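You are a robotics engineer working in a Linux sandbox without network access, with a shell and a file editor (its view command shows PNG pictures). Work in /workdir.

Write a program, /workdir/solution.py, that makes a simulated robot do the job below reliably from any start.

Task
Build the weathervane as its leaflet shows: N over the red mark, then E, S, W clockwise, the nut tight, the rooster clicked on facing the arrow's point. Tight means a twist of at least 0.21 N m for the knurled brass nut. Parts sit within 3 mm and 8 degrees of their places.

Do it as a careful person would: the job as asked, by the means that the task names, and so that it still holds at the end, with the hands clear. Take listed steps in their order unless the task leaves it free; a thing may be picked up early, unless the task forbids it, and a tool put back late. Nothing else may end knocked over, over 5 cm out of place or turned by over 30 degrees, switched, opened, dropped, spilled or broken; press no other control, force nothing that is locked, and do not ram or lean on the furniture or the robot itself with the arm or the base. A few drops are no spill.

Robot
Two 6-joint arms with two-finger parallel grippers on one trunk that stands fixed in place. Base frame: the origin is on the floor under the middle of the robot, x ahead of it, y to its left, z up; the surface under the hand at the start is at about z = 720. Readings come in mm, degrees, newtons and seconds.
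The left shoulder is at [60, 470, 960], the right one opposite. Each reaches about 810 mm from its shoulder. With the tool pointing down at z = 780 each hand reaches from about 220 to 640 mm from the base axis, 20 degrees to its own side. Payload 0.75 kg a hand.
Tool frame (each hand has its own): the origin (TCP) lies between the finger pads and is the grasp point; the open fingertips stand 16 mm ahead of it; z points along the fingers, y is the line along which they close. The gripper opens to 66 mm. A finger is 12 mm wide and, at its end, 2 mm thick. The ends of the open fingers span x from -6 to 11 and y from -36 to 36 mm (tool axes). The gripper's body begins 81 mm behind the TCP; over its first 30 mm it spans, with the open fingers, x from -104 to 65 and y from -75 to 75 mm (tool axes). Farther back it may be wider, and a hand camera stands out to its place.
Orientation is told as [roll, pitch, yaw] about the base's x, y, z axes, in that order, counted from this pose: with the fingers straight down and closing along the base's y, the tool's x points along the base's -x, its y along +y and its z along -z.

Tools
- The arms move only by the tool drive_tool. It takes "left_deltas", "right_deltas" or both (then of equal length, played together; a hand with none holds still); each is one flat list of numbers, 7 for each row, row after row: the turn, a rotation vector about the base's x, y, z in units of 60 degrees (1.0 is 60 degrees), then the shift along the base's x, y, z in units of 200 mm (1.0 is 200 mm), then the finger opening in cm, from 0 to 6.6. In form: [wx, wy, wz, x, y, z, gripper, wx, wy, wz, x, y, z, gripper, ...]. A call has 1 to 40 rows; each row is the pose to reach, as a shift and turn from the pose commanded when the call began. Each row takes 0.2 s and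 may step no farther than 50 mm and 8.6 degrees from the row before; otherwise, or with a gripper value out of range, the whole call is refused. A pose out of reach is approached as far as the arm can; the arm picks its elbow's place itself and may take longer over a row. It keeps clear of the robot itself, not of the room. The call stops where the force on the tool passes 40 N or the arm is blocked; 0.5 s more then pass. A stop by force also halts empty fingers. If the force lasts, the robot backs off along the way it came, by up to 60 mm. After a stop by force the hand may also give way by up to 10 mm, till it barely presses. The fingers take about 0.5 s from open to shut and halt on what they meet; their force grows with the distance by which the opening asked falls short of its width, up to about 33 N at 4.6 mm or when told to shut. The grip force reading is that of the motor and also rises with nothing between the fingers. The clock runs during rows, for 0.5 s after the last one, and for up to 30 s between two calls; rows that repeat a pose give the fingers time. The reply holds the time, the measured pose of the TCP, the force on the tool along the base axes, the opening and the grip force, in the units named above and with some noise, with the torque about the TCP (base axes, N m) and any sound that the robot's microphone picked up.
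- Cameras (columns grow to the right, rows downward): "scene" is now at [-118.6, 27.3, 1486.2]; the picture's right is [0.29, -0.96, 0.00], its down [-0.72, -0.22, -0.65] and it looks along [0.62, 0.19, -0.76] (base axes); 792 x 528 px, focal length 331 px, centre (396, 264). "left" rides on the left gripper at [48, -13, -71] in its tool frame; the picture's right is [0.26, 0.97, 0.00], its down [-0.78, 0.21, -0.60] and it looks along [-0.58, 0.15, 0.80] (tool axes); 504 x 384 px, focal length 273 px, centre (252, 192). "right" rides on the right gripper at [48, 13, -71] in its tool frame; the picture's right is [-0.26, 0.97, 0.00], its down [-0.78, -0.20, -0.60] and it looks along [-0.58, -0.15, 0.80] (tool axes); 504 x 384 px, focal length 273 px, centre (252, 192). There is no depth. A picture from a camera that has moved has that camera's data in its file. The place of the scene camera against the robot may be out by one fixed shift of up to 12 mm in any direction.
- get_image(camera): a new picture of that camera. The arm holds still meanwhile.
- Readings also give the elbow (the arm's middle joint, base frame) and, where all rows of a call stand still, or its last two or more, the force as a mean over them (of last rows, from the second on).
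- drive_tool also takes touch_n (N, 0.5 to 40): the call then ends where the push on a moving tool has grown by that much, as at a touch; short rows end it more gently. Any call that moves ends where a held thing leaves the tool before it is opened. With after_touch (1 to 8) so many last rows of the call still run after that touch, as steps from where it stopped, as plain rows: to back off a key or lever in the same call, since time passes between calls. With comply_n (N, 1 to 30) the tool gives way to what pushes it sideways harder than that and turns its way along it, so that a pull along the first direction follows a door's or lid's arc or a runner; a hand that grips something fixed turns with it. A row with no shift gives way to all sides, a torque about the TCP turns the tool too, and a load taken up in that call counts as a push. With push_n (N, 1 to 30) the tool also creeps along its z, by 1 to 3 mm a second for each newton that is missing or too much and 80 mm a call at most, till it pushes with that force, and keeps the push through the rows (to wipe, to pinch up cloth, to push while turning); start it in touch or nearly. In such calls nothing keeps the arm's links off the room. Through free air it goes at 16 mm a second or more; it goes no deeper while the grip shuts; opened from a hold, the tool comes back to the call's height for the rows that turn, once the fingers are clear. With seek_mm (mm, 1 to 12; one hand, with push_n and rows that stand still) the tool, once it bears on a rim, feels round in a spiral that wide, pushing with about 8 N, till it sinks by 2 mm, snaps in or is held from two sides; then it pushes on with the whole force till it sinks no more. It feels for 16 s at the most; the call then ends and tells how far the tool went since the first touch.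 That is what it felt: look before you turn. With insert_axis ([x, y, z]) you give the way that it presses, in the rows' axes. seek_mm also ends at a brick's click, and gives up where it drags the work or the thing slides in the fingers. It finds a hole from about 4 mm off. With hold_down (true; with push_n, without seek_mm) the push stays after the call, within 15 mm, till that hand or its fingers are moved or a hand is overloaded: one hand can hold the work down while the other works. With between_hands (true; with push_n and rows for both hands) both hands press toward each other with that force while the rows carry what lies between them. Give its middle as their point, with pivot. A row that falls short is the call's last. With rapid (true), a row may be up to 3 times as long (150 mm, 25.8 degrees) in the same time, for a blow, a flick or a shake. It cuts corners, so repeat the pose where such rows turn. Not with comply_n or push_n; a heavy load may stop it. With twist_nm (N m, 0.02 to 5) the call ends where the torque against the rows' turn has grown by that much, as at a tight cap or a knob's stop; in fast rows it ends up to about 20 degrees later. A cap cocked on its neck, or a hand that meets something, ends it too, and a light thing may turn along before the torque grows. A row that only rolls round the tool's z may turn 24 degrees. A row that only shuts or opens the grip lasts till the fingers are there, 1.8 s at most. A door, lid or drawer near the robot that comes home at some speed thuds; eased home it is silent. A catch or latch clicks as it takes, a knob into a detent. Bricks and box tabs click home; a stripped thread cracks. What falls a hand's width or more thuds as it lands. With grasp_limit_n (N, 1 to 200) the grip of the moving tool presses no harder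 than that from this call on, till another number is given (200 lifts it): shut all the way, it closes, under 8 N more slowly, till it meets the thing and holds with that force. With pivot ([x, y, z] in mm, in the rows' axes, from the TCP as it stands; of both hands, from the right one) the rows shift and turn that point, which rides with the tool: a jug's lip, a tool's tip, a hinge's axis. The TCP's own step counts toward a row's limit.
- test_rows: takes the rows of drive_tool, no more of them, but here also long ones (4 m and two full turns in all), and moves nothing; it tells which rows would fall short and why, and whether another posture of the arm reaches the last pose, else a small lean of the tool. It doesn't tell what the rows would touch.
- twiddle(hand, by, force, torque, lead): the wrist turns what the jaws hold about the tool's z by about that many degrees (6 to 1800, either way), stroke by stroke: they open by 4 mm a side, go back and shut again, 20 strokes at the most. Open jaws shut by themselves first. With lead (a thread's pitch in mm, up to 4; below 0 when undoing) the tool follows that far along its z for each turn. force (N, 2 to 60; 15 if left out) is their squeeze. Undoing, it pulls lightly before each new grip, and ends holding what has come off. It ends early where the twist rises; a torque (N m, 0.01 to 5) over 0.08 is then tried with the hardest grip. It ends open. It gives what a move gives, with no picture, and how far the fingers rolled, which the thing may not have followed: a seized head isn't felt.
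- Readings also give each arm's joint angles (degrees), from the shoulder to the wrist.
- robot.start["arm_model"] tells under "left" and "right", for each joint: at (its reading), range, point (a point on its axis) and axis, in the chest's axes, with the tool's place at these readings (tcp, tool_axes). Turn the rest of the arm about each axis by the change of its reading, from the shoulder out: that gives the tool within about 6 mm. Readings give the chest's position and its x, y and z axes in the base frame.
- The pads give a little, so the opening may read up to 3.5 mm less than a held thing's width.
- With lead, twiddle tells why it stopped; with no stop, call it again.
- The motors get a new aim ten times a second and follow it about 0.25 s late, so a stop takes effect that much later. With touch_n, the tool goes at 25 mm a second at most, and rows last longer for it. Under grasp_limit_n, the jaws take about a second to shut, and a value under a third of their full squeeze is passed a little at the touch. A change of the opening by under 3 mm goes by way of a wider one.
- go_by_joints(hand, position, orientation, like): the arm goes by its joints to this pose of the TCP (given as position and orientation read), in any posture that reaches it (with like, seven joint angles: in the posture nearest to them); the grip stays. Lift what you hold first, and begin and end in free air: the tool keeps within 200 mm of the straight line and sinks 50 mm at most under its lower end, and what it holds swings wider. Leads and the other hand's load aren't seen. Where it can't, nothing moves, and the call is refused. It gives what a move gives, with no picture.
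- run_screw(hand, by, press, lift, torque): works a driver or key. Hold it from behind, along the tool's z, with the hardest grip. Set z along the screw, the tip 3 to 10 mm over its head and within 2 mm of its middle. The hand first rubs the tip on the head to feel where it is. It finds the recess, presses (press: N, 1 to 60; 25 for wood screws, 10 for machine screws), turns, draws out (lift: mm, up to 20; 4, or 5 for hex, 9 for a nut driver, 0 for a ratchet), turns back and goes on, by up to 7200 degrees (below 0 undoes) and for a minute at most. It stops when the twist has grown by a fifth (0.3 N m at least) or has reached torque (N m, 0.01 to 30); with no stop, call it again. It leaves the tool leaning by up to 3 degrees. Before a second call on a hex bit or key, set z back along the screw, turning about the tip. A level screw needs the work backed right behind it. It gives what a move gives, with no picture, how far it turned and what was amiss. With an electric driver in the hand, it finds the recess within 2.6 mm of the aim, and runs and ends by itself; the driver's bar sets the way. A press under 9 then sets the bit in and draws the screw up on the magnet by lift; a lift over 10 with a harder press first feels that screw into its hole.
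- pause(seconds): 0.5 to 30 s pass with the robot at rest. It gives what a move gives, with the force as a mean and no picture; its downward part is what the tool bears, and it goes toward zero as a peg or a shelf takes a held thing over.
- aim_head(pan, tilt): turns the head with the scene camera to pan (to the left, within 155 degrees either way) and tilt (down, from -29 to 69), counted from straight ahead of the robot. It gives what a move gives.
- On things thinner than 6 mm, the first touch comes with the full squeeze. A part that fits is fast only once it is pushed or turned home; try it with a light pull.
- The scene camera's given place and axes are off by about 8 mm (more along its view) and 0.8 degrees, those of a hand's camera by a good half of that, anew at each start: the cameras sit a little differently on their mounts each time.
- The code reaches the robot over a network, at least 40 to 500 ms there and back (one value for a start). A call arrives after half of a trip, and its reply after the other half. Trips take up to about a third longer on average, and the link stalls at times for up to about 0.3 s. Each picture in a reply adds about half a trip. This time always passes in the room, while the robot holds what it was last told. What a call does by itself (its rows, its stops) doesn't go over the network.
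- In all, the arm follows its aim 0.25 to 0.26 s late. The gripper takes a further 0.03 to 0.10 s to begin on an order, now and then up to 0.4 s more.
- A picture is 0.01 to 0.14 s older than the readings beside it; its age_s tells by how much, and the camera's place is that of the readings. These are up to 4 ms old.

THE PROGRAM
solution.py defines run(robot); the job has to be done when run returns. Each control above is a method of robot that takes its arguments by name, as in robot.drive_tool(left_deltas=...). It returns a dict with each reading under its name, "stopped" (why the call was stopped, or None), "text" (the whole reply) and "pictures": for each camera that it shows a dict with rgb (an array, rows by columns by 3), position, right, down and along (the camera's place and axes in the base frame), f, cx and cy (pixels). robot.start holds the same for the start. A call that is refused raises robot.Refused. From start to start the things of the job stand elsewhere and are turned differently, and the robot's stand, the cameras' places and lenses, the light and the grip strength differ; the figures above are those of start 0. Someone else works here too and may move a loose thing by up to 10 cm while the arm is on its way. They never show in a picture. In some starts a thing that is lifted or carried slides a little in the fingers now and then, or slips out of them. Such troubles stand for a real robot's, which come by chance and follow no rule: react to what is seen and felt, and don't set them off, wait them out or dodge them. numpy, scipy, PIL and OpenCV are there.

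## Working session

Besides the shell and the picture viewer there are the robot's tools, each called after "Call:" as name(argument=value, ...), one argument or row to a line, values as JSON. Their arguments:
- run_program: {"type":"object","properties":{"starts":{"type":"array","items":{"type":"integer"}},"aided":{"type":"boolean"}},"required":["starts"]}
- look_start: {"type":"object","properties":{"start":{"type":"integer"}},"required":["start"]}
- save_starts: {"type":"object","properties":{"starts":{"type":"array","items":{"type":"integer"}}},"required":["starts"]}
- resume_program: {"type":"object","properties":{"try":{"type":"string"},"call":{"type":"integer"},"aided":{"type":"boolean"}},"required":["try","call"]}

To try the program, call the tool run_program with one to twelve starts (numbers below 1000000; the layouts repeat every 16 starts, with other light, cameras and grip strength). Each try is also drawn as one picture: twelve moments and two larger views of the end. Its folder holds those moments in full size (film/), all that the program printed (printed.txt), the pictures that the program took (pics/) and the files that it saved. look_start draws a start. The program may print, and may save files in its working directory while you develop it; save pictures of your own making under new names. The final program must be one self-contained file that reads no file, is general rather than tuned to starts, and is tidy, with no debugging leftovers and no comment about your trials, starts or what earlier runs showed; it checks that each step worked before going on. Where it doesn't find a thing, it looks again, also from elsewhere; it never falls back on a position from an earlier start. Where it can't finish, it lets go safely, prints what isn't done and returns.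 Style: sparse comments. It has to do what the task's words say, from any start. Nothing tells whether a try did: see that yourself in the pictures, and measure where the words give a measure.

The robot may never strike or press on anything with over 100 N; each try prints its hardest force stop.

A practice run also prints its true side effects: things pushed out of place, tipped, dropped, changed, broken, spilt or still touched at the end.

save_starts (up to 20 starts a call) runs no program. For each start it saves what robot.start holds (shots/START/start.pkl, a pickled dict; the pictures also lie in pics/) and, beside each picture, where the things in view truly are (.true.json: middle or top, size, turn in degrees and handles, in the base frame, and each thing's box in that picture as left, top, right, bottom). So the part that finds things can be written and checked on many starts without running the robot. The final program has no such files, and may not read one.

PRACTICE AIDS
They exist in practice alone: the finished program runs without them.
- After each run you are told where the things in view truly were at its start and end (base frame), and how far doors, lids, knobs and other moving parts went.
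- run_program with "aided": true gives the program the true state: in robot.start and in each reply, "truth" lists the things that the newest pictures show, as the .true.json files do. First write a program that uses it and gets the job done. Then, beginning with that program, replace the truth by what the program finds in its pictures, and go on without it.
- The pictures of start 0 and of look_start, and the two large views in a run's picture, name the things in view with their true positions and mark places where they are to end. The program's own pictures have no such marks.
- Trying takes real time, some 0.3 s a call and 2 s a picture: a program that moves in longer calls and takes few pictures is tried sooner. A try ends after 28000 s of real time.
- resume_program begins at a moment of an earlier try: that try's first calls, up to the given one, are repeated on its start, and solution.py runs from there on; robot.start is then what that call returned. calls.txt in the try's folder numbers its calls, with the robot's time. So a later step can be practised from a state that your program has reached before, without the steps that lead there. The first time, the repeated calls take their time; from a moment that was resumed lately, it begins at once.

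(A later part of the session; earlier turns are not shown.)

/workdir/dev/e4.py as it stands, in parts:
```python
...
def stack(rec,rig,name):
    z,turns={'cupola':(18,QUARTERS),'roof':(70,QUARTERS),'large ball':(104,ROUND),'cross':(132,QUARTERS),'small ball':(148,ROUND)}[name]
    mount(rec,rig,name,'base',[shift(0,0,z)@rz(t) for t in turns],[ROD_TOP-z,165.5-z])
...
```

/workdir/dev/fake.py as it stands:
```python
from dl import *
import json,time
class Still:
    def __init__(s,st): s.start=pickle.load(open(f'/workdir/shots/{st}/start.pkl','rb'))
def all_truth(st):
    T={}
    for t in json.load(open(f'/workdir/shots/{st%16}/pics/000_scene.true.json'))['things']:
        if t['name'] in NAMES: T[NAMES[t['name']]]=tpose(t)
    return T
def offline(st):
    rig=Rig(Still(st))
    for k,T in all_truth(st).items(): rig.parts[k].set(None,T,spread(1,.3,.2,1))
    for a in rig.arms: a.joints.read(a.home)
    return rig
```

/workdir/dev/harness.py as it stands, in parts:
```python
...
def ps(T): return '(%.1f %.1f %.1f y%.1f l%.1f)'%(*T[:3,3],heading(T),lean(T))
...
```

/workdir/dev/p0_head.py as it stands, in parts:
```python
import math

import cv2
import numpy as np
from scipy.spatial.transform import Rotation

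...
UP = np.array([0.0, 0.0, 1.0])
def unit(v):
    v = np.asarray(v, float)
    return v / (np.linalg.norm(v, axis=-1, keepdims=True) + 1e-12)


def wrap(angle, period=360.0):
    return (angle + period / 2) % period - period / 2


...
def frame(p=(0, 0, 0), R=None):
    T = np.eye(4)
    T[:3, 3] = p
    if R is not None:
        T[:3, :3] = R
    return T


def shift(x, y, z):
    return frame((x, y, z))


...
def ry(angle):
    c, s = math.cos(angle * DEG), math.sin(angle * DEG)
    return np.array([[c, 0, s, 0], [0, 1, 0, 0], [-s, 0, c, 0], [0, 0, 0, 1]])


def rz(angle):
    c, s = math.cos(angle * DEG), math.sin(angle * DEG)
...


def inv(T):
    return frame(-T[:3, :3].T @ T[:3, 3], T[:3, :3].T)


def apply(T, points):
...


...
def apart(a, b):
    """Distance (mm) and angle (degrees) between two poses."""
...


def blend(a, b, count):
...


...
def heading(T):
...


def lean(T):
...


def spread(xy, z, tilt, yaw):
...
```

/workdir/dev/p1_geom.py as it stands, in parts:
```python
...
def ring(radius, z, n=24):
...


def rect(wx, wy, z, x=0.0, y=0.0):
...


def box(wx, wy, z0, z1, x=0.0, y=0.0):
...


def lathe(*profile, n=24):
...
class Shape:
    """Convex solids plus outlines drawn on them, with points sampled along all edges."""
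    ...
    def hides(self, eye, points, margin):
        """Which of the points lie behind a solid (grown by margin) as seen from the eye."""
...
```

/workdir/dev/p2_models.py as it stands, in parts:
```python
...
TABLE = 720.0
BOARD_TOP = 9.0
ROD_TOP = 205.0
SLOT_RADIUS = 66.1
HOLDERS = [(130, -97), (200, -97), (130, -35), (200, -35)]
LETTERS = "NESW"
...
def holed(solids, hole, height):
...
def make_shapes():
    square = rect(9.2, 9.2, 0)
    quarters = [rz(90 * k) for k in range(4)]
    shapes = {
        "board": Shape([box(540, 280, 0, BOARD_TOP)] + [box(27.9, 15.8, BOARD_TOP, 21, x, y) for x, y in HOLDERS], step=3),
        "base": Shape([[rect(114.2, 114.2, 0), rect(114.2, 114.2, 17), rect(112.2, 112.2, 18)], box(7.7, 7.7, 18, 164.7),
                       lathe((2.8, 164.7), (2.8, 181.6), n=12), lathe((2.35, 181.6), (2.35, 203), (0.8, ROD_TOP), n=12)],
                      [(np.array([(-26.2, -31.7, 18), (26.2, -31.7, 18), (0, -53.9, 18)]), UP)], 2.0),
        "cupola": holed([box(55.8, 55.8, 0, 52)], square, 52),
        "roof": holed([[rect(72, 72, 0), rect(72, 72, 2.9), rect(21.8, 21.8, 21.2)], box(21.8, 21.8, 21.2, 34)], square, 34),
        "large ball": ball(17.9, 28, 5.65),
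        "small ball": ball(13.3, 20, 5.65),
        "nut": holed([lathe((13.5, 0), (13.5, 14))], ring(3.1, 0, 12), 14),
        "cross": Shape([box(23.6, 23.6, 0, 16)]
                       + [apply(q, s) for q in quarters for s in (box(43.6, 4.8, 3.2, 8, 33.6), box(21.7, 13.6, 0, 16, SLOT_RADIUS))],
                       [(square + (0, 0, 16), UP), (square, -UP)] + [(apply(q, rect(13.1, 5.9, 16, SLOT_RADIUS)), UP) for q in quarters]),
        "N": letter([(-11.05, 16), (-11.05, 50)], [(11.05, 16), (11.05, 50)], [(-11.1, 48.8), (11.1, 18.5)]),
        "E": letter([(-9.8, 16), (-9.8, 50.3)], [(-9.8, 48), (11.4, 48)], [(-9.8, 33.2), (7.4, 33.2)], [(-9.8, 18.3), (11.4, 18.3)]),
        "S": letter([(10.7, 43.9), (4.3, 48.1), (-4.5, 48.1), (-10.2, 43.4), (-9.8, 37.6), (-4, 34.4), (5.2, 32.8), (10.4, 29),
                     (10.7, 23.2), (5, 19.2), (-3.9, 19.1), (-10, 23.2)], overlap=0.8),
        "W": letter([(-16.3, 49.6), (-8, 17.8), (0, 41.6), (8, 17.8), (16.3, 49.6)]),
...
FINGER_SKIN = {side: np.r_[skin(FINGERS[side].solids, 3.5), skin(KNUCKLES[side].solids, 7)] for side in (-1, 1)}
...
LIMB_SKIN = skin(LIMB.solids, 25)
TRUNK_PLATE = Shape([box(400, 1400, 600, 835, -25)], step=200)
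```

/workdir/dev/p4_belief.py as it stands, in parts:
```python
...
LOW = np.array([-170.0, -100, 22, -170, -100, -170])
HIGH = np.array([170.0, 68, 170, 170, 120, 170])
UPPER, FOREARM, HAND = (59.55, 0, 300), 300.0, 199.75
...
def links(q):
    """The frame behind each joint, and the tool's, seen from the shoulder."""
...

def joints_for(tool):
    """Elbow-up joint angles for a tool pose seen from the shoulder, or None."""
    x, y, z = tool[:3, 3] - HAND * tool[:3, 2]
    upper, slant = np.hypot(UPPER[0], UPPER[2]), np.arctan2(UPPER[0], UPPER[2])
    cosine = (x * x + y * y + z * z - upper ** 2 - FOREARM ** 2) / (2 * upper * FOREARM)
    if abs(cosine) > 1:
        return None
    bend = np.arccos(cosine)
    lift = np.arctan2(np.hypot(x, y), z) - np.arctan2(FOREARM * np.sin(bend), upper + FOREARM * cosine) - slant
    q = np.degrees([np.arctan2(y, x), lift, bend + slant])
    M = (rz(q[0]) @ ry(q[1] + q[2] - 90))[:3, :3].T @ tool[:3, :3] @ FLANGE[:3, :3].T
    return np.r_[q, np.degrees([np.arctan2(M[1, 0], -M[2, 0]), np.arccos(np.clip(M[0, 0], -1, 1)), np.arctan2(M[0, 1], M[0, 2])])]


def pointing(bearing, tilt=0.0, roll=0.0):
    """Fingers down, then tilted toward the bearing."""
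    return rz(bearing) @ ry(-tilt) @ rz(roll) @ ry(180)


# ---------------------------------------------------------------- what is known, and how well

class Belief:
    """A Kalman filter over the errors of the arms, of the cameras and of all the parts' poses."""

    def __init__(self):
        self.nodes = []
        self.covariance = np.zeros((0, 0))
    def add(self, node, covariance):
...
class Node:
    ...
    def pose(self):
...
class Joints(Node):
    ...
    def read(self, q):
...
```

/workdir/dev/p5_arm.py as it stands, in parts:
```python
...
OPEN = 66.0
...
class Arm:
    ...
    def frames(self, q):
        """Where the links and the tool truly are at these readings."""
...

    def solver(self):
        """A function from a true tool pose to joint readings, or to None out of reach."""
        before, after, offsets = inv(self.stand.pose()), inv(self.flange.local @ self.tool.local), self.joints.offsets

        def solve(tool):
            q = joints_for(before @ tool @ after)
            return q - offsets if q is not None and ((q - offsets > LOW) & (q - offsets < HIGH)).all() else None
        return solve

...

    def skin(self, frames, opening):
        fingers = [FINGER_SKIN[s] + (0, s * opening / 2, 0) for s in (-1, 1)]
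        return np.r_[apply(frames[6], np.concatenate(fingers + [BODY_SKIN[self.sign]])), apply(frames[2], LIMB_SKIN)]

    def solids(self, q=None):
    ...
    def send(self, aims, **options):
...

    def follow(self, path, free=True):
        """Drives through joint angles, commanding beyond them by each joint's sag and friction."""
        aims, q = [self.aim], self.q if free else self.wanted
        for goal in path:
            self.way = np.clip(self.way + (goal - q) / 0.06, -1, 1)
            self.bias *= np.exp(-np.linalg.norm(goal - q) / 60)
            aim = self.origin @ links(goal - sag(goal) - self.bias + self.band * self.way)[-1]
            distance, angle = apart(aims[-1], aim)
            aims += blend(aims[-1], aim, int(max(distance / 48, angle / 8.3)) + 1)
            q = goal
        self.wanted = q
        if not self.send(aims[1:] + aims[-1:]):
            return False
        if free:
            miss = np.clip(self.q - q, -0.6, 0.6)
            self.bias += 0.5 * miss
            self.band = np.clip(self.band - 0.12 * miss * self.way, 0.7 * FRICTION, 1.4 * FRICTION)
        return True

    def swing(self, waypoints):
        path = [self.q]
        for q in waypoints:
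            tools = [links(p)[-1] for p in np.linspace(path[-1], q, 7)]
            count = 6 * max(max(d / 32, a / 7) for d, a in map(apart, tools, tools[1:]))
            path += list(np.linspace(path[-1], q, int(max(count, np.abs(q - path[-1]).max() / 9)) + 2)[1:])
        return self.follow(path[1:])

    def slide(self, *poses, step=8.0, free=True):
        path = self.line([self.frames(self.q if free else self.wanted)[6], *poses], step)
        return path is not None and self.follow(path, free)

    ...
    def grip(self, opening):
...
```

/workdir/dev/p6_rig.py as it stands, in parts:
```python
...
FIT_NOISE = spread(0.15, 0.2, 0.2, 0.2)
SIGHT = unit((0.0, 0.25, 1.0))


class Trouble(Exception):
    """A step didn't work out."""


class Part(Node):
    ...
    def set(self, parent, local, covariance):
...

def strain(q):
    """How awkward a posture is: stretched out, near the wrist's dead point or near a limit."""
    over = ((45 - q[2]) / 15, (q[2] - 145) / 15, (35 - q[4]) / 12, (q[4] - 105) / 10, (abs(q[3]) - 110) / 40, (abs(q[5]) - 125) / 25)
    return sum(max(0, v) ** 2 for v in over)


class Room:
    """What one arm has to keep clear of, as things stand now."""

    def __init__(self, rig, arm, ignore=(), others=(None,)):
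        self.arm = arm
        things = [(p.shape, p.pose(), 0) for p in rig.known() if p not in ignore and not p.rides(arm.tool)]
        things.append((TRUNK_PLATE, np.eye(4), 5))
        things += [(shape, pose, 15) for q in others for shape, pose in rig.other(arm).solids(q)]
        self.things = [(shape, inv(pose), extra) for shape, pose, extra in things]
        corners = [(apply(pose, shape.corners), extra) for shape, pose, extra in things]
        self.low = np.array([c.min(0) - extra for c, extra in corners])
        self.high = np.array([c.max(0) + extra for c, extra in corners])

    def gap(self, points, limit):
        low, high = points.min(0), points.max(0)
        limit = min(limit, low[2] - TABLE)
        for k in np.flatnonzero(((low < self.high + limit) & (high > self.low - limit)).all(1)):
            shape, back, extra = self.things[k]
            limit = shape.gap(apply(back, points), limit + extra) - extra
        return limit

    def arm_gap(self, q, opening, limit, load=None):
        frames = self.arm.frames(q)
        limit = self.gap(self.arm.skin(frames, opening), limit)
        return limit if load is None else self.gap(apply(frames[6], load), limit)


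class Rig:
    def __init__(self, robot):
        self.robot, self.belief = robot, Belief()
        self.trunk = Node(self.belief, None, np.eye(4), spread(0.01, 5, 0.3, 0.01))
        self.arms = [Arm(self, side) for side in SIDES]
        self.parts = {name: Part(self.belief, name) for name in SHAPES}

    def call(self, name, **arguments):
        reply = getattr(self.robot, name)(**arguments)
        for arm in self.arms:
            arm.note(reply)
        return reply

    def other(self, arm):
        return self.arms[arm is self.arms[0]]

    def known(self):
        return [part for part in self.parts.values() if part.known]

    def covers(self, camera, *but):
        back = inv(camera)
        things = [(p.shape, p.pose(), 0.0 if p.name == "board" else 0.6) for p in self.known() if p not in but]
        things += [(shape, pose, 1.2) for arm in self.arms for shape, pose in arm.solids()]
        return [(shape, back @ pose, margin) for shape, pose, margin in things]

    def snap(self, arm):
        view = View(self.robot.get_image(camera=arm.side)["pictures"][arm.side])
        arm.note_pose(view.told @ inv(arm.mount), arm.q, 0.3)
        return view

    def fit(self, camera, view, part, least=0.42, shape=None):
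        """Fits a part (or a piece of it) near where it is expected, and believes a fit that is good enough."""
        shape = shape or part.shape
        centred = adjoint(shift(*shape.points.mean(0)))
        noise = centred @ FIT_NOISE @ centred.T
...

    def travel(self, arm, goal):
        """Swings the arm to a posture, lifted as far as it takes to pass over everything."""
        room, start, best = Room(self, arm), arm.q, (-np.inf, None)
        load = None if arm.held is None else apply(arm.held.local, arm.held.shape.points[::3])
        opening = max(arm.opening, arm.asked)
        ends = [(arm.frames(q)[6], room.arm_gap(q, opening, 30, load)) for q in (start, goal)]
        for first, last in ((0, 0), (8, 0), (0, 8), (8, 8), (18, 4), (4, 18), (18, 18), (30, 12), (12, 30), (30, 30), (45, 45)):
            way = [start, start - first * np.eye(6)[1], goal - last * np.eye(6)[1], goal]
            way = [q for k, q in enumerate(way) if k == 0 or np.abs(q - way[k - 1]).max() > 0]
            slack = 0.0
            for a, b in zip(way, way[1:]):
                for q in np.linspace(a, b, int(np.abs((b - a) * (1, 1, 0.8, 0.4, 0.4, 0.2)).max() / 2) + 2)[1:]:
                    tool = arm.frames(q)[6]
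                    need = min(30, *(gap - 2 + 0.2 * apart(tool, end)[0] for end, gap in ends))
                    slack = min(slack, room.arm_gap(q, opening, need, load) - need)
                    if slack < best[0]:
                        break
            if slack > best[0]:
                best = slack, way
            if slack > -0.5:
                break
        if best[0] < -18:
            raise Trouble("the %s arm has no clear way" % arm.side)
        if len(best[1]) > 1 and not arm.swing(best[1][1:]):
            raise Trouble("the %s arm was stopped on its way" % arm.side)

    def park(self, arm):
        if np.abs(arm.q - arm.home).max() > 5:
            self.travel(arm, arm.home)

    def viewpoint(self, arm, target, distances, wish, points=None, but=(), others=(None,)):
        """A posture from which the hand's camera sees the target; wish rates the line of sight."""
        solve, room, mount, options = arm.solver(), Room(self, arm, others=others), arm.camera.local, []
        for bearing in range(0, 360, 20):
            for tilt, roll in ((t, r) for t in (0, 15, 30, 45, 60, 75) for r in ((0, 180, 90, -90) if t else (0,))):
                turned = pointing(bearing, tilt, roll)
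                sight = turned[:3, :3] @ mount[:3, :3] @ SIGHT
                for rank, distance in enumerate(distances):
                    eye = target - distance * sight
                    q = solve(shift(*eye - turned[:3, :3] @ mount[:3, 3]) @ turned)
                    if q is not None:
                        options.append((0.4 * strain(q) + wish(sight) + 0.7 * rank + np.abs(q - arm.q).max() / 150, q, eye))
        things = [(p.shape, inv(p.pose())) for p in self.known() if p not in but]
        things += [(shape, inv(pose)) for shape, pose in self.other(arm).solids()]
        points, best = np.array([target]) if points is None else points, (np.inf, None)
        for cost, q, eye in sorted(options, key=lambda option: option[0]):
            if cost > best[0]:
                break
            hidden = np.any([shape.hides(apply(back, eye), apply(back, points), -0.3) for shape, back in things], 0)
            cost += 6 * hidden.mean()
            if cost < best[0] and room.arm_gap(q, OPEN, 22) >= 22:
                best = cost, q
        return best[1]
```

View /workdir/pics/a.png

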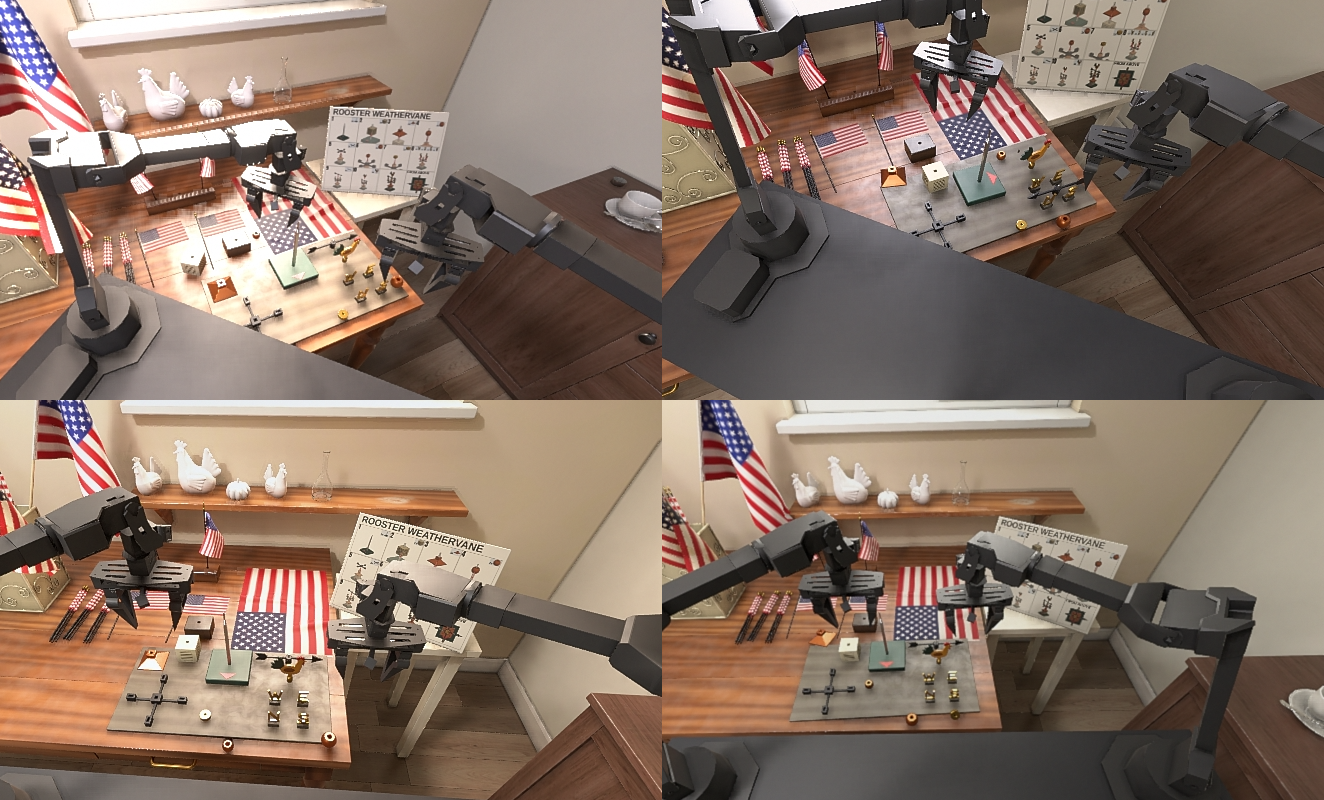

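```bash
cd /workdir/dev; python3 - <<'E'
s=open('p2_models.py').read()
old=s[s.index('        "base": Shape('):s.index('        "cupola"')]
new='''        "base": Shape([[rect(112, 112, 0), rect(114.2, 114.2, 1.2), rect(114.2, 114.2, 18.8), rect(112, 112, 20)], box(7.7, 7.7, 20, LEDGE),
                       lathe((2.85, LEDGE), (2.85, 180), n=12), lathe((2.4, 180), (2.4, 203), (0.9, ROD_TOP), n=12)],
                      [(np.array([(-26.2, -31.7, 20), (26.2, -31.7, 20), (0, -53.9, 20)]), UP)], 2.0),
'''
s=s.replace(old,new).replace("ROD_TOP = 205.0\n","ROD_TOP, LEDGE = 205.0, 165.8\n")
s=s.replace("holed([lathe((13.5, 0), (13.5, 14))]","holed([lathe((8.5, 0), (8.5, 2.3), n=12), lathe((13.7, 2.3), (13.7, 14))]")
s=s.replace('''TRUNK_PLATE = Shape([box(400, 1400, 600, 835, -25)], step=200)
''','''TRUNK_PLATE = Shape([box(400, 1400, 600, 835, -25)], step=200)
CLUTTER = Shape([box(2400, 600, 0, 330, 0, 620), box(600, 1400, 0, 700, -790, 620)], step=400)
''')
open('p2_models.py','w').write(s)

s=open('p4_belief.py').read()
old=s[s.index("def joints_for(tool):"):s.index("def pointing(")]
new='''def joints_for(tools):
    """Elbow-up joint angles for tool poses seen from the shoulder; NaN where out of reach."""
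    x, y, z = np.moveaxis(tools[..., :3, 3] - HAND * tools[..., :3, 2], -1, 0)
    upper, slant = np.hypot(UPPER[0], UPPER[2]), np.arctan2(UPPER[0], UPPER[2])
    cosine = (x * x + y * y + z * z - upper ** 2 - FOREARM ** 2) / (2 * upper * FOREARM)
    bend, turn = np.arccos(np.where(np.abs(cosine) < 1, cosine, np.nan)), np.arctan2(y, x)
    lift = np.arctan2(np.hypot(x, y), z) - np.arctan2(FOREARM * np.sin(bend), upper + FOREARM * cosine)
    c, s, up, out = (v[..., None] for v in (np.cos(turn), np.sin(turn), np.cos(lift + bend), np.sin(lift + bend)))
    X, Y, Z = np.moveaxis(tools[..., :3, :3], -2, 0)
    radial, across = c * X + s * Y, c * Y - s * X
    ahead, above = out * radial + up * Z, out * Z - up * radial
    wrist = np.arctan2(across[..., 2], -above[..., 2]), np.arccos(np.clip(ahead[..., 2], -1, 1)), np.arctan2(ahead[..., 1], -ahead[..., 0])
    return np.degrees(np.stack([turn, lift - slant, bend + slant, *wrist], -1))


def strain(q):
    """How awkward postures are: stretched out, near the wrist's dead point or near a limit."""
    over = np.maximum(((-999, -999, 45, -110, 35, -125) - q) / (1, 1, 15, 40, 12, 25), (q - (999, 999, 145, 110, 105, 125)) / (1, 1, 15, 40, 10, 25))
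    return np.nan_to_num((np.maximum(over, 0) ** 2).sum(-1), nan=np.inf)


'''
s=s.replace(old,new)
s=s.replace('''    return rz(bearing) @ ry(-tilt) @ rz(roll) @ ry(180)
''','''    return rz(bearing) @ ry(-tilt) @ rz(roll) @ ry(180)


def backed(tool, distance):
    return tool @ shift(0, 0, -distance)


def raised(pose, height):
    return shift(0, 0, height) @ pose
''')
open('p4_belief.py','w').write(s)

s=open('p5_arm.py').read()
old=s[s.index("    def solver(self):"):s.index("    def skin(self")]
new='''    def solve(self, tools):
        """The joint readings at which the tool truly has these poses; NaN where out of reach."""
        q = joints_for(inv(self.stand.pose()) @ np.asarray(tools) @ inv(self.flange.local @ self.tool.local)) - self.joints.offsets
        return np.where(((q > LOW) & (q < HIGH)).all(-1, keepdims=True), q, np.nan)

    def line(self, poses, step):
        """Joint angles along straight lines through the poses, or None if the arm can't keep to them."""
        tools = [poses[0]]
        for a, b in zip(poses, poses[1:]):
            distance, angle = apart(a, b)
            tools += blend(a, b, int(max(distance / step, angle / 4)) + 1)
        path = self.solve(tools)
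        return path if (np.abs(np.diff(path, axis=0)) < 8 + step).all() else None

'''
s=s.replace(old,new)
s=s.replace('''    def follow(self, path, free=True):''','''    def follow(self, path, free=True, **options):''')
s=s.replace("if not self.send(aims[1:] + aims[-1:]):","if not self.send(aims[1:] + aims[-1:], **options):")
s=s.replace('''            path += list(np.linspace(path[-1], q, int(max(count, np.abs(q - path[-1]).max() / 9)) + 2)[1:])
        return self.follow(path[1:])''','''            path += [*np.linspace(path[-1], q, int(max(count, np.abs(q - path[-1]).max() / 9)) + 2)[1:], q]
        return self.follow(path[1:-1])''')
s=s.replace("return path is not None and self.follow(path, free)","return path is not None and self.follow(path[1:], free)")
open('p5_arm.py','w').write(s)

s=open('p6_rig.py').read()
s=s[:s.index("def strain(q):")]+s[s.index("class Room:"):]
s=s.replace('''        things.append((TRUNK_PLATE, np.eye(4), 5))
''','''        things += [(TRUNK_PLATE, np.eye(4), 5), (CLUTTER, rig.parts["board"].pose(), 0)]
''')
s=s.replace('''        return limit if load is None else self.gap(apply(frames[6], load), limit)
''','''        return limit if load is None else self.gap(apply(frames[6], load), limit)

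    def route(self, goal, margin):
        """Postures by way of which the arm gets to the goal with the margin kept, or None."""
        arm = self.arm
        load = None if arm.held is None else apply(arm.held.local, arm.held.shape.points[::3])
        opening = max(arm.opening, arm.asked)
        ends = [(arm.frames(q)[6], self.arm_gap(q, opening, margin + 2, load)) for q in (arm.q, goal)]

        def clear(q):
            tool = arm.frames(q)[6]
            need = min(margin, *(gap - 2 + margin / 150 * apart(tool, end)[0] for end, gap in ends))
            return self.arm_gap(q, opening, need, load) > need - 0.01

        stops = [arm.q, goal, arm.home]
        for q, (tool, _) in zip(stops[:2], ends):
            inward = unit((arm.origin - tool)[:3, 3] * (1, 1, 0))
            stops += [q - lift * np.eye(6)[1] for lift in (8, 18, 30, 45)]
            stops += list(arm.solve([shift(*inward * home) @ raised(backed(tool, back), up) for back, up, home in DETOURS]))
        stops = np.array([q for q in stops if (q > LOW).all()])
        lengths = np.linalg.norm((stops[:, None] - stops) * SWEEP, axis=2)
        costs, passed = lengths + 6, set()
        while True:
            before, chain = dijkstra(costs, indices=0, return_predecessors=True)[1], [1]
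            while chain[-1] > 0:
                chain.append(before[chain[-1]])
            if chain[-1] < 0:
                return None
            for a, b in set(zip(chain, chain[1:])) - passed:
                way = np.linspace(stops[a], stops[b], int(lengths[a, b] / 2.5) + 3)
                if not all(clear(q) for k in (2, 0, 1, 3) for q in way[k::4]):
                    costs[a, b] = costs[b, a] = np.inf
                    break
                passed.add((a, b))
            else:
                return list(stops[chain[-2::-1]])
''')
old=s[s.index("    def travel(self"):s.index("    def park(self")]
new='''    def travel(self, arm, goal):
        """Swings the arm to a posture, around whatever stands in the way."""
        if np.isnan(goal).any():
            raise Trouble("the %s arm can't reach there" % arm.side)
        room = Room(self, arm)
        way = room.route(goal, 30) or room.route(goal, 15) or room.route(goal, 5)
        if way is None:
            raise Trouble("the %s arm has no clear way" % arm.side)
        if not arm.swing(way):
            raise Trouble("the %s arm was stopped on its way" % arm.side)

'''
s=s.replace(old,new)
s=s[:s.index("    def viewpoint(")]+'''    def viewpoints(self, arm, points, distances, wish, but=(), others=(None,)):
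        """Postures from which the hand's camera sees the points, best first; wish rates lines of sight."""
        room, mount = Room(self, arm, others=others), arm.camera.local
        sights = np.tile(LOOKOUTS[:, :3, :3] @ mount[:3, :3] @ SIGHT, (len(distances), 1))
        rank = np.repeat(np.arange(len(distances)), len(LOOKOUTS))
        eyes = np.mean(points, 0) - np.array(distances)[rank, None] * sights
        tools = np.tile(LOOKOUTS, (len(distances), 1, 1))
        tools[:, :3, 3] = eyes - tools[:, :3, :3] @ mount[:3, 3]
        postures = arm.solve(tools)
        costs = 0.4 * strain(postures) + wish(sights) + 0.7 * rank + np.nan_to_num(np.abs(postures - arm.q).max(1)) / 150
        things = [(p.shape, inv(p.pose())) for p in self.known() if p not in but]
        things += [(shape, inv(pose)) for shape, pose in self.other(arm).solids()]
        checked = np.zeros(len(costs), bool)
        while np.isfinite(costs.min()):
            k = costs.argmin()
            if checked[k]:
                costs[k] = np.inf
                yield postures[k]
            elif room.arm_gap(postures[k], OPEN, 22) < 22:
                costs[k] = np.inf
            else:
                hidden = np.any([shape.hides(apply(back, eyes[k]), apply(back, points), -0.3) for shape, back in things], 0)
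                costs[k], checked[k] = costs[k] + 6 * hidden.mean(), True

    def face(self, arm, *arguments, **options):
        """Brings the hand's camera to the best viewpoint that it can get to."""
        arm.asked = OPEN
        for q in islice(self.viewpoints(arm, *arguments, **options), 4):
            way = Room(self, arm).route(q, 25)
            if way:
                return arm.swing(way)
        return False
'''
s=s.replace('''SIGHT = unit((0.0, 0.25, 1.0))
''','''SIGHT = unit((0.0, 0.25, 1.0))
LOOKOUTS = np.array([pointing(bearing, tilt, roll) for bearing in range(0, 360, 15) for tilt in range(0, 76, 15)
                     for roll in ((0, 180, 90, -90) if tilt else (0,))])
SWEEP = np.array([1, 1, 0.8, 0.4, 0.4, 0.2])
DETOURS = ((50, 0, 0), (110, 0, 0), (0, 50, 0), (0, 120, 0), (0, 220, 30), (70, 90, 0), (0, 30, 90), (0, 150, 120))
''')
open('p6_rig.py','w').write(s)
s=open('p0_head.py').read()
s=s.replace("import math\n","import math\nfrom itertools import islice\n").replace("from scipy.spatial.transform","from scipy.sparse.csgraph import dijkstra\nfrom scipy.spatial.transform")
open('p0_head.py','w').write(s)
E
cat > p7_plan.py <<'E'


# ---------------------------------------------------------------- choosing a grip

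PAD = np.array([2.5, 0.0, 9.0])
FLIP, QUARTERS, ROUND = (0, 180), (0, 90, 180, 270), tuple(range(0, 360, 15))
HOLDS = {
    # where the pads go (x, z), the part's width there, its turns against the hand, a cost
    "base": [(0, 45, 7.8, QUARTERS, 0)],
    "cupola": [(-12, 34, 56, QUARTERS, 0)],
    "roof": [(0, 30, 22, QUARTERS, 0)],
    "large ball": [(0, 16, 36, ROUND, 0)],
    "cross": [(0, 16.5, 24, QUARTERS, 0)],
    "small ball": [(0, 12, 27, ROUND, 0)],
    "nut": [(0, 11, 27.5, ROUND, 0)],
    "arrow": [(0, 13, 18, (0, 20, -20, 40, -40, 180, 160, 200, 140, 220), 0)],
    "rooster": [(0, 48, 6.5, FLIP, 0)],
    **{name: [(0, 37, 5, FLIP, 0)] for name in LETTERS},
}


class Plan:
    """One way to take a part and bring it to a goal; grip is the tool's pose in the part's frame."""

    def __init__(self, arm, grip, width, goal):
        self.arm, self.grip, self.width, self.goal = arm, grip, width, goal
        self.opening = min(OPEN, width + 16)
        self.release = min(OPEN, width + 12)


def grips_for(name):
    """All the tool poses in which the part can be held, with their widths and costs."""
    rows = [(rz(turn) @ shift(x * np.sign(tilt), 0, z) @ pointing(0, tilt) @ shift(*-PAD), width, cost + (tilt / 40) ** 2 + 0.3 * (tilt < 0))
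            for x, z, width, turns, cost in HOLDS[name] for turn in turns for tilt in range(-80, 81, 5)]
    return map(np.array, zip(*rows))


class Planner:
    """Searches arms, grips and goals for the least awkward way that is in reach and clear."""

    def __init__(self, rig, part, rise):
        self.rig, self.part, self.rise, self.memo = rig, part, rise, {}
        self.rooms = {arm: Room(rig, arm, [part], others=()) for arm in rig.arms}
        self.grips, self.widths, self.costs = grips_for(part.name)

    def awkward(self, arm, tools, rise):
        return strain(arm.solve([tools, backed(tools, 45), raised(tools, rise / 2), raised(tools, rise)])).max(0)

    def rough(self, arm, goals, picks=slice(None)):
        """Costs by posture alone, for each goal and grip."""
        grips = self.grips[picks]
        costs = np.tile(self.costs[picks] + self.awkward(arm, self.part.pose() @ grips, 30), (len(goals), 1))
        fine = np.isfinite(costs[0])
        costs[:, fine] += self.awkward(arm, goals[:, None] @ grips[fine], self.rise)
        return costs

    def tight(self, arm, tools, opening, part_pose=None):
        """A cost for how closely the hand passes things along a line of tool poses."""
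        path = arm.line(tools, 12)
        if path is None:
            return np.inf
        gap, room, count = 14, self.rooms[arm], 2 * len(FINGER_SKIN[1])
        for q in path:
            points = arm.skin(arm.frames(q), opening)
            gap = min(gap, room.gap(points[count:], gap + 2) - 2, 3 * room.gap(points[:count], 5))
            if part_pose is not None:
                points = apply(inv(part_pose), points)
                gap = min(gap, self.part.shape.gap(points[count:], gap), 8 * self.part.shape.gap(points[:count], 2))
            if gap < 3:
                return np.inf
        return ((14 - gap) / 6) ** 2 + 0.3 * strain(path).max()

    def end_cost(self, plan, pose, rise, opening):
        """A cost for coming to the part with open fingers and for lifting it, or for the same in reverse."""
        arm, tool = plan.arm, pose @ plan.grip
        key = arm, opening, (tool[:3].round(2) + 0.0).tobytes()
        if key not in self.memo:
            cost = self.tight(arm, [tool, backed(tool, 45)], opening, pose)
            self.memo[key] = cost if cost == np.inf else cost + self.tight(arm, [tool, raised(tool, rise)], plan.width)
        return self.memo[key]

    def take_cost(self, plan):
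        fingers = np.concatenate([FINGER_SKIN[s] + (0, s * (plan.width / 2 + 0.8), 0) for s in (-1, 1)])
        if self.part.shape.gap(apply(plan.grip, fingers), 1) <= 0:
            return np.inf
        return self.end_cost(plan, self.part.pose(), 30, plan.opening)

    def best(self, goals, extras=0.0):
        """The cheapest plan to any of the goals (poses of the part), or None."""
        goals = np.array(goals)
        costs = np.array([self.rough(arm, goals) for arm in self.rig.arms]) + np.reshape(extras, (-1, 1))
        stage = np.zeros(costs.shape, int)
        while np.isfinite(costs.min()):
            a, g, k = np.unravel_index(costs.argmin(), costs.shape)
            plan = Plan(self.rig.arms[a], self.grips[k], self.widths[k], goals[g])
            if stage[a, g, k] == 0:
                costs[a, :, k] += self.take_cost(plan)
                stage[a, :, k] = 1
            elif stage[a, g, k] == 1:
                costs[a, g, k] += self.end_cost(plan, plan.goal, self.rise, plan.release)
                stage[a, g, k] = 2
            else:
                plan.cost = costs[a, g, k]
                return plan
        return None
E
cat > t2.py <<'E'
from fake import *
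rng=np.random.default_rng(0)
for _ in range(5):
    q=np.array([0,0,90,0,60,0])+rng.uniform(-1,1,6)*[90,40,40,150,50,150]; print(np.abs(joints_for(links(q)[-1])-q).max())
rig=offline(0); a=rig.arms[1]
for name in ('nut','N','small ball','cupola'):
    t=time.time(); b=rig.parts['base'].pose(); p=Planner(rig,rig.parts[name],40).best([b@shift(0,0,180)@rz(t) for t in (ROUND if name!='N' else (0,))]); print(name,p and (p.arm.side,180-lean(p.grip),p.cost),time.time()-t)
    t=time.time(); w=Room(rig,p.arm).route(p.arm.solve(backed(rig.parts[name].pose()@p.grip,45)),30); print(w,time.time()-t)
t=time.time(); print(next(rig.viewpoints(a,apply(b,[(0,0,200),(0,0,190)]),(170,220),lambda s:3*s[:,2]**2)),time.time()-t)
E
python3 t2.py
```

```text
2.842170943040401e-14
1.4210854715202004e-14
3.552713678800501e-15
2.1316282072803006e-14
2.842170943040401e-14
nut ('left', np.float64(29.99999999999997), np.float64(2.107759125331823)) 3.8691747188568115
[array([ -52.17,   38.16,   83.46,  -31.23,   39.08, -117.99]), array([ -54.02,   46.08,   77.68,  -31.96,   36.45, -118.33])] 0.11822223663330078
N ('left', np.float64(35.0), np.float64(1.2247141405782231)) 0.10967588424682617
[array([ -59.27,   45.92,   74.86,  -32.99,   32.57, -125.35])] 0.14387130737304688
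small ball ('right', np.float64(25.0), np.float64(5.144350516965415)) 1.9885234832763672
[array([ 41.23,  33.19, 103.28,  19.26,  63.34,  32.51])] 0.06952095031738281
cupola ('left', np.float64(25.0), np.float64(0.390625)) 0.08357787132263184
[array([-43.28,  44.55,  72.84,  23.6 ,  46.36, -57.26])] 0.1243443489074707
[ 46.07  25.19  87.76  11.2   38.32 -20.95] 1.1976633071899414
```

```bash
cd /workdir/dev; python3 - <<'E'
s=open('p7_plan.py').read()
s=s.replace("costs[a, :, k] += self.take_cost(plan)","costs[a, :, k] += self.take_cost(plan) - 0.25").replace("costs[a, g, k] += self.end_cost(plan, plan.goal, self.rise, plan.release)","costs[a, g, k] += self.end_cost(plan, plan.goal, self.rise, plan.release) - 0.4")
s=s.replace('''

class Plan:''','''STACK = {"cupola": 20, "roof": 72, "large ball": 106, "cross": 134, "small ball": 150}
NUT_LOOSE, NUT_TIGHT, ARROW_SEAT, ROOSTER_SEAT = 176.0, 170.0, 184.0, 23.0
SLOTS = {name: rz(turn) @ shift(SLOT_RADIUS, 0, 4) @ rz(facing)
         for name, turn, facing in zip(LETTERS, (-90, 180, 90, 0), (180, 180, 0, 0))}
ORDER = [*STACK, "nut", *LETTERS, "arrow", "rooster"]


def places(name):
    """The poses, seen from the base, in which a part is where the leaflet shows it."""
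    if name in LETTERS:
        return [raised(SLOTS[name], STACK["cross"]) @ rz(turn) for turn in (FLIP if name == "W" else (0,))]
    height = {**STACK, "nut": NUT_LOOSE, "arrow": ARROW_SEAT, "rooster": ARROW_SEAT + ROOSTER_SEAT}[name]
    return [raised(rz(turn), height) for turn in ((0,) if name in ("arrow", "rooster") else HOLDS[name][0][3])]


class Plan:''',1)
s+='''

    def outlook(self, bases):
        """For each pose of the base, roughly what it would cost to mount the part there."""
        seats, least = np.array(places(self.part.name)), np.full(len(bases), np.inf)
        goals = (bases[:, None] @ seats[::len(seats) // 8 or 1]).reshape(-1, 4, 4)
        for arm in self.rig.arms:
            costs = self.costs + self.awkward(arm, self.part.pose() @ self.grips, 30)
            picks = np.flatnonzero(costs < 9)
            picks = picks[np.argsort(costs[picks])][::len(picks) // 16 or 1]
            extra = np.array([self.take_cost(Plan(arm, self.grips[k], self.widths[k], None)) for k in picks])
            least = np.minimum(least, (self.rough(arm, goals, picks) + extra).reshape(len(bases), -1).min(1, initial=np.inf))
        return least


def over_nut(base, height, turn=0.0):
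    """The tool's pose that holds the nut from above with its bottom at this height."""
    return base @ raised(rz(turn), height + 11 - PAD[2]) @ ry(180)


def sites(rig):
    """Poses that the base can be slid to, those first from which the job is done most easily."""
    base, board = rig.parts["base"].pose(), rig.parts["board"].pose()
    loose = [p for p in rig.known() if p.name in ORDER]
    spots = apply(board, [(x, y, BOARD_TOP) for x in range(-195, 196, 13) for y in range(-78, 79, 13)])
    spots = np.array([frame(p, base[:3, :3]) for p in [base[:3, 3], *spots]])
    costs = np.linalg.norm(spots[:, :2, 3] - base[:2, 3], axis=1) / 100
    costs += 3 * np.min([strain(arm.solve(over_nut(spots, NUT_LOOSE + 40, turn))) for arm in rig.arms for turn in QUARTERS], 0)
    for part in loose:
        room = 110 if ORDER.index(part.name) <= ORDER.index("cross") else 165
        costs += (np.maximum(0, room - np.linalg.norm(spots[:, :2, 3] - part.pose()[:2, 3], axis=1)) / 35) ** 2
    points = np.concatenate([apply(p.pose(), p.shape.points[::4]) for p in loose] + [apply(board, ring(16, 0, 8) + (x, y, 0)) for x, y in HOLDERS])
    points[:, 2] = base[2, 3]

    def gap(pose):
        return np.abs(apply(inv(pose), points)[:, :2]).max(1).min() - 57

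    def overhang(pose):
        return (np.abs(apply(inv(board) @ pose, rect(114, 114, 0))[:, :2]) - (270, 140)).max()

    options, need = [], min(gap(base) - 1, 16)
    for k in np.argsort(costs)[:np.isfinite(costs).sum()]:
        for turn in range(-90, 91, 15) if len(options) < 250 else ():
            goal = spots[k] @ rz(turn)
            if overhang(goal) < 12 and gap(goal) > need and all(gap(pose) > need for pose in blend(base, goal, 10)):
                options.append((costs[k] + abs(turn) / 90 + 2 * (k > 0 or turn != 0), goal))
    if not options:
        return []
    costs, goals = map(np.array, zip(*options))
    for part in loose:
        costs += np.minimum(Planner(rig, part, 40).outlook(goals), 4 if part.name == "arrow" else 12)
    return goals[np.argsort(costs)]
'''
s=s.replace("        return None\n\n\n    def outlook","        return None\n\n    def outlook")
open('p7_plan.py','w').write(s)
E
cat > t1.py <<'E'
from fake import *
for st in eval(sys.argv[1]):
    rig=offline(st); B=rig.parts['base']; out=[]; t0=time.time()
    S=sites(rig); t1=time.time()
    if len(S)==0: print(st,'no site'); continue
    p=Planner(rig,B,10).best(S[:1]); base=S[0]
    out.append('site %s from %s %s d=%s'%(ps(base) if 0 else base[:2,3].round(),B.pose()[:2,3],round(wrap(heading(base)-heading(B.pose()))),[round(np.hypot(base[0,3]-60,base[1,3]-470*s)) for s in (1,-1)])+(' ok' if p else ' NOGRIP'))
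    B.set(None,base,spread(1,1,1,1))
    for name in ORDER:
        part=rig.parts[name]
        if not part.known: out.append(name+' unknown'); continue
        goals=[base@s for s in places(name)]; z=places(name)[0][2,3]
        p=Planner(rig,part,32 if name in 'NESW' or name=='rooster' else 225-z).best(goals)
        if p is None: out.append('%s NONE'%name); part.set(None,goals[0],spread(1,1,1,1)); continue
        out.append('%s %s%d(%.1f)'%(name[:3],p.arm.side[0].upper(),180-lean(p.grip),p.cost)); part.set(None,p.goal,spread(1,1,1,1))
    print(st,'%.0f+%.0fs'%(t1-t0,time.time()-t1),' '.join(out),flush=True)
E
export OMP_NUM_THREADS=1 OPENBLAS_NUM_THREADS=1; (python3 t1.py "range(8)" > /tmp/a.txt 2>&1 & python3 t1.py "range(8,16)" > /tmp/b.txt 2>&1; wait); cat /tmp/a.txt /tmp/b.txt
```

```text
0 9+15s site [420.  36.] from [490.  10.] -75 d=[564, 621] ok cup L45(3.0) roo L35(0.1) lar L25(-0.0) cro L5(0.9) sma R19(2.7) nut L10(1.9) N L19(-0.3) E R39(0.7) S R10(0.1) W R10(-0.6) arrow NONE roo R35(0.1)
1 8+23s site [379.  24.] from [488.  11.] 0 d=[548, 588] ok cup L44(1.9) roo L35(0.1) lar R19(1.6) cro L0(-0.2) small ball NONE nut R14(1.0) N R0(-0.4) E R30(0.8) S R25(1.5) W R14(-0.5) arrow NONE roo R25(-0.3)
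2 6+7s site [401. 153.] from [451. 165.] -30 d=[466, 710] ok cup L44(1.9) roo L35(2.0) lar R45(1.1) cro L44(2.9) sma L5(-0.3) nut L0(-0.4) N L14(-0.5) E NONE S L35(3.9) W L14(-0.2) arrow NONE roo L25(3.0)
3 9+13s site [473.  98.] from [490.  61.] 0 d=[556, 702] ok cup L45(2.6) roo L35(0.1) lar L25(-0.0) cro L5(0.6) small ball NONE nut R44(2.4) N L10(-0.6) E L40(6.4) S L30(0.7) W L19(-0.4) arrow NONE roo R59(2.3)
4 11+17s site [459. 136.] from [478. 106.] 0 d=[520, 726] ok cup L44(1.8) roo L35(0.1) lar L25(-0.0) cro L0(-0.4) sma L0(-0.6) nut L0(-0.4) N L0(-0.6) E L19(-0.0) S L14(-0.5) W L10(-0.6) arrow NONE rooster NONE
5 9+18s site [403.  42.] from [486.  16.] 0 d=[548, 616] ok cup L50(1.2) roo L35(0.1) lar L25(-0.0) cro L0(-0.1) sma L0(0.1) nut R25(1.3) N R10(0.4) E R39(0.7) S L40(8.5) W R14(-0.5) arrow NONE roo R30(0.0)
6 8+14s site [488. 133.] from [488. 133.] 0 d=[545, 739] ok cup L50(1.0) roo L35(0.1) lar L25(0.5) cro L0(-0.2) sma L14(0.1) nut NONE N L0(-0.7) E L19(-0.4) S L14(-0.5) W L14(-0.5) arrow NONE rooster NONE
7 6+12s site [342.  10.] from [490.  10.] 15 d=[540, 557] ok cup L50(4.1) roo L35(0.1) lar L25(-0.0) cro L0(-0.4) sma R10(-0.1) nut R5(0.1) N R14(0.3) E R19(-0.3) S R14(1.8) W R0(-0.2) arrow NONE roo R14(-0.5)
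8 no site
9 12+7s site [522. 186.] from [540. 160.] 0 d=[542, 802] ok cup L44(1.8) roo L35(0.1) lar L25(-0.0) cro L0(-0.4) sma L0(-0.6) nut L0(-0.4) N L0(-0.7) E L19(-0.4) S L14(-0.5) W L14(-0.5) arrow NONE rooster NONE
10 6+10s site [403.  64.] from [449. 124.] -90 d=[531, 635] ok cup L44(1.8) roo L35(1.0) lar R25(2.8) cro L0(-0.4) sma L14(0.4) nut R35(1.5) N R5(0.9) E NONE S NONE W NONE arrow NONE rooster NONE
11 no site
12 7+21s site [322.  90.] from [445. 177.] 0 d=[462, 619] ok cup L50(2.6) roo L35(1.4) lar L25(-0.0) cro L44(2.9) sma R40(3.8) nut R19(0.3) N R0(0.5) E NONE S L30(0.9) W L10(1.7) arrow NONE roo L19(-0.4)
13 7+8s site [481. 141.] from [481. 141.] 0 d=[534, 742] ok cup L44(1.8) roo L35(0.7) lar L35(1.0) cro L0(-0.4) sma L0(-0.7) nut NONE N L25(-0.2) E NONE S NONE W L19(0.4) arrow NONE rooster NONE
14 7+8s site [422. 101.] from [436.  84.] -75 d=[517, 676] ok cup L44(1.8) roo L35(0.7) lar R35(0.3) cro L0(-0.4) small ball NONE nut L29(1.4) N L25(-0.2) E NONE S R14(-0.4) W NONE arrow NONE rooster NONE
15 8+8s site [442. 191.] from [445. 177.] -15 d=[473, 764] ok cup L44(2.6) roo L35(2.3) lar L25(-0.0) cro L44(2.9) small ball NONE nut L0(-0.4) N L14(-0.5) E NONE S L30(0.9) W L10(-0.6) arrow NONE rooster NONE
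```

```bash
cd /workdir/dev; cat > t3.py <<'E'
from fake import *
from collections import Counter
def why(pl,arm,tools,opening,pose):
    path=arm.line(tools,12)
    if path is None: return 'line'
    room=pl.rooms[arm]; n=2*len(FINGER_SKIN[1]); names=[p.name for p in pl.rig.known() if p is not pl.part]+['trunk','clutter']
    for q in path:
        pts=arm.skin(arm.frames(q),opening)
        for lab,P,lim in (('body',pts[n:],5),('fing',pts[:n],1)):
            if P[:,2].min()-TABLE<lim: return lab+'-table'
            for nm,(sh,back,ex) in zip(names,room.things):
                if sh.gap(apply(back,P),lim+ex+1)-ex<lim: return lab+'-'+nm
            if pose is not None and pl.part.shape.gap(apply(inv(pose),P),5)<(3 if lab=='body' else .375): return lab+'-self'
def diag(rig,name,goals,rise):
    pl=Planner(rig,rig.parts[name],rise); goals=np.array(goals)
    for arm in rig.arms:
        c=pl.rough(arm,goals); C=Counter(); tk=np.isfinite(pl.awkward(arm,pl.part.pose()@pl.grips,30)).sum()
        for i in np.argsort(c.ravel())[:min(150,np.isfinite(c).sum())]:
            g,k=np.unravel_index(i,c.shape); G=pl.grips[k]; p=Plan(arm,G,pl.widths[k],goals[g]); t=pl.part.pose()@G; u=goals[g]@G
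            f=np.concatenate([FINGER_SKIN[s]+(0,s*(p.width/2+.8),0) for s in(-1,1)])
            r='fits' if pl.part.shape.gap(apply(G,f),1)<=0 else None
            for lab,args in (('come',([t,backed(t,45)],p.opening,pl.part.pose())),('lift',([t,raised(t,30)],p.width,None)),('leave',([u,backed(u,45)],p.release,goals[g])),('lower',([u,raised(u,rise)],p.width,None))):
                if r is None:
                    w=why(pl,arm,*args); r=w and lab+':'+w
            C[r]+=1
        print('   ',name,arm.side,'takes',tk,'rough',np.isfinite(c).sum(),dict(C))
if __name__=='__main__':
  for st,pos,turn,names in ((7,(342,10),15,['arrow']),(1,(379,24),0,['small ball','arrow']),(12,(322,90),0,['E','arrow']),(6,(488,133),0,['nut','rooster']),(13,(481,141),0,['nut','E','S','rooster']),(3,(473,98),0,['small ball']),(10,(403,64),-90,['E','W']),(14,(422,101),-75,['small ball','E','W'])):
    rig=offline(st); B=rig.parts['base']; base=frame((*pos,729),B.pose()[:3,:3])@rz(turn); B.set(None,base,spread(1,1,1,1)); print(st)
    for name in ORDER:
        goals=[base@s for s in places(name)]
        if name in names: diag(rig,name,goals,32 if name in 'NESW' or name=='rooster' else 225-goals[0][2,3]+729)
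        rig.parts[name].set(None,goals[0] if name!='nut' else raised(goals[0],-6),spread(1,1,1,1))
E
python3 t3.py
```

```text
7
    arrow left takes 0 rough 0 {}
    arrow right takes 183 rough 60 {None: 19, 'come:body-rooster': 14, 'fits': 27}
1
    small ball left takes 197 rough 2485 {'come:body-roof': 36, 'come:body-base': 90, 'come:body-cupola': 12, 'come:body-large ball': 12}
    small ball right takes 514 rough 4225 {'come:body-cross': 85, 'come:body-large ball': 29, 'come:body-roof': 12, 'come:body-base': 19, 'come:body-cupola': 5}
    arrow left takes 0 rough 0 {}
    arrow right takes 173 rough 106 {'fits': 46, 'come:body-rooster': 30, None: 16, 'come:body-self': 2, 'come:body-board': 1, 'come:body-table': 11}
12
    E left takes 11 rough 11 {'come:body-rooster': 2, 'leave:body-clutter': 1, 'come:body-nut': 2, 'come:body-table': 1, 'come:body-base': 3, 'come:body-roof': 1, 'come:body-cupola': 1}
    E right takes 0 rough 0 {}
    arrow left takes 112 rough 111 {None: 17, 'come:body-rooster': 14, 'fits': 64, 'come:body-self': 5, 'come:body-table': 8, 'come:body-board': 2, 'leave:body-clutter': 1}
    arrow right takes 0 rough 0 {}
6
    nut left takes 323 rough 4596 {'come:fing-board': 150}
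    nut right takes 562 rough 666 {'come:body-table': 130, 'come:body-trunk': 10, 'come:body-board': 6, 'come:fing-board': 4}
    rooster left takes 26 rough 26 {'come:body-cross': 3, 'come:body-base': 16, 'come:body-W': 1, 'come:body-table': 5, 'come:body-board': 1}
    rooster right takes 34 rough 4 {'come:body-table': 3, 'come:body-board': 1}
13
    nut left takes 215 rough 2871 {'come:body-cross': 60, 'come:body-large ball': 28, 'come:body-roof': 44, 'come:body-cupola': 14, 'come:body-base': 4}
    nut right takes 117 rough 224 {'come:body-table': 122, 'come:body-board': 25, 'lift:body-cross': 1, 'come:fing-W': 1, 'come:body-N': 1}
    E left takes 8 rough 8 {'come:body-table': 2, 'come:body-cross': 3, 'come:line': 2, 'come:body-board': 1}
    E right takes 0 rough 0 {}
    S left takes 6 rough 6 {'leave:body-nut': 2, 'come:body-board': 1, 'come:body-table': 2, 'leave:body-cross': 1}
    S right takes 34 rough 0 {}
    rooster left takes 11 rough 11 {'come:body-base': 11}
    rooster right takes 0 rough 0 {}
3
    small ball left takes 63 rough 745 {'come:body-cupola': 48, 'come:body-base': 86, 'come:body-board': 16}
    small ball right takes 145 rough 530 {'come:body-rooster': 37, 'come:body-cross': 8, 'come:body-board': 34, 'come:body-nut': 2, 'come:body-table': 69}
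10
    E left takes 8 rough 3 {'come:body-base': 2, 'come:line': 1}
    E right takes 0 rough 0 {}
    W left takes 13 rough 10 {'come:body-base': 8, 'come:body-cross': 1, 'come:body-table': 1}
    W right takes 0 rough 0 {}
14
    small ball left takes 0 rough 0 {}
    small ball right takes 143 rough 714 {'come:body-S': 19, 'come:fing-board': 54, 'come:body-E': 5, 'come:body-board': 28, 'come:body-N': 3, 'come:body-table': 41}
    E left takes 8 rough 0 {}
    E right takes 0 rough 0 {}
    W left takes 13 rough 15 {'come:body-cross': 4, 'come:body-base': 10, 'come:body-table': 1}
    W right takes 0 rough 0 {}
```

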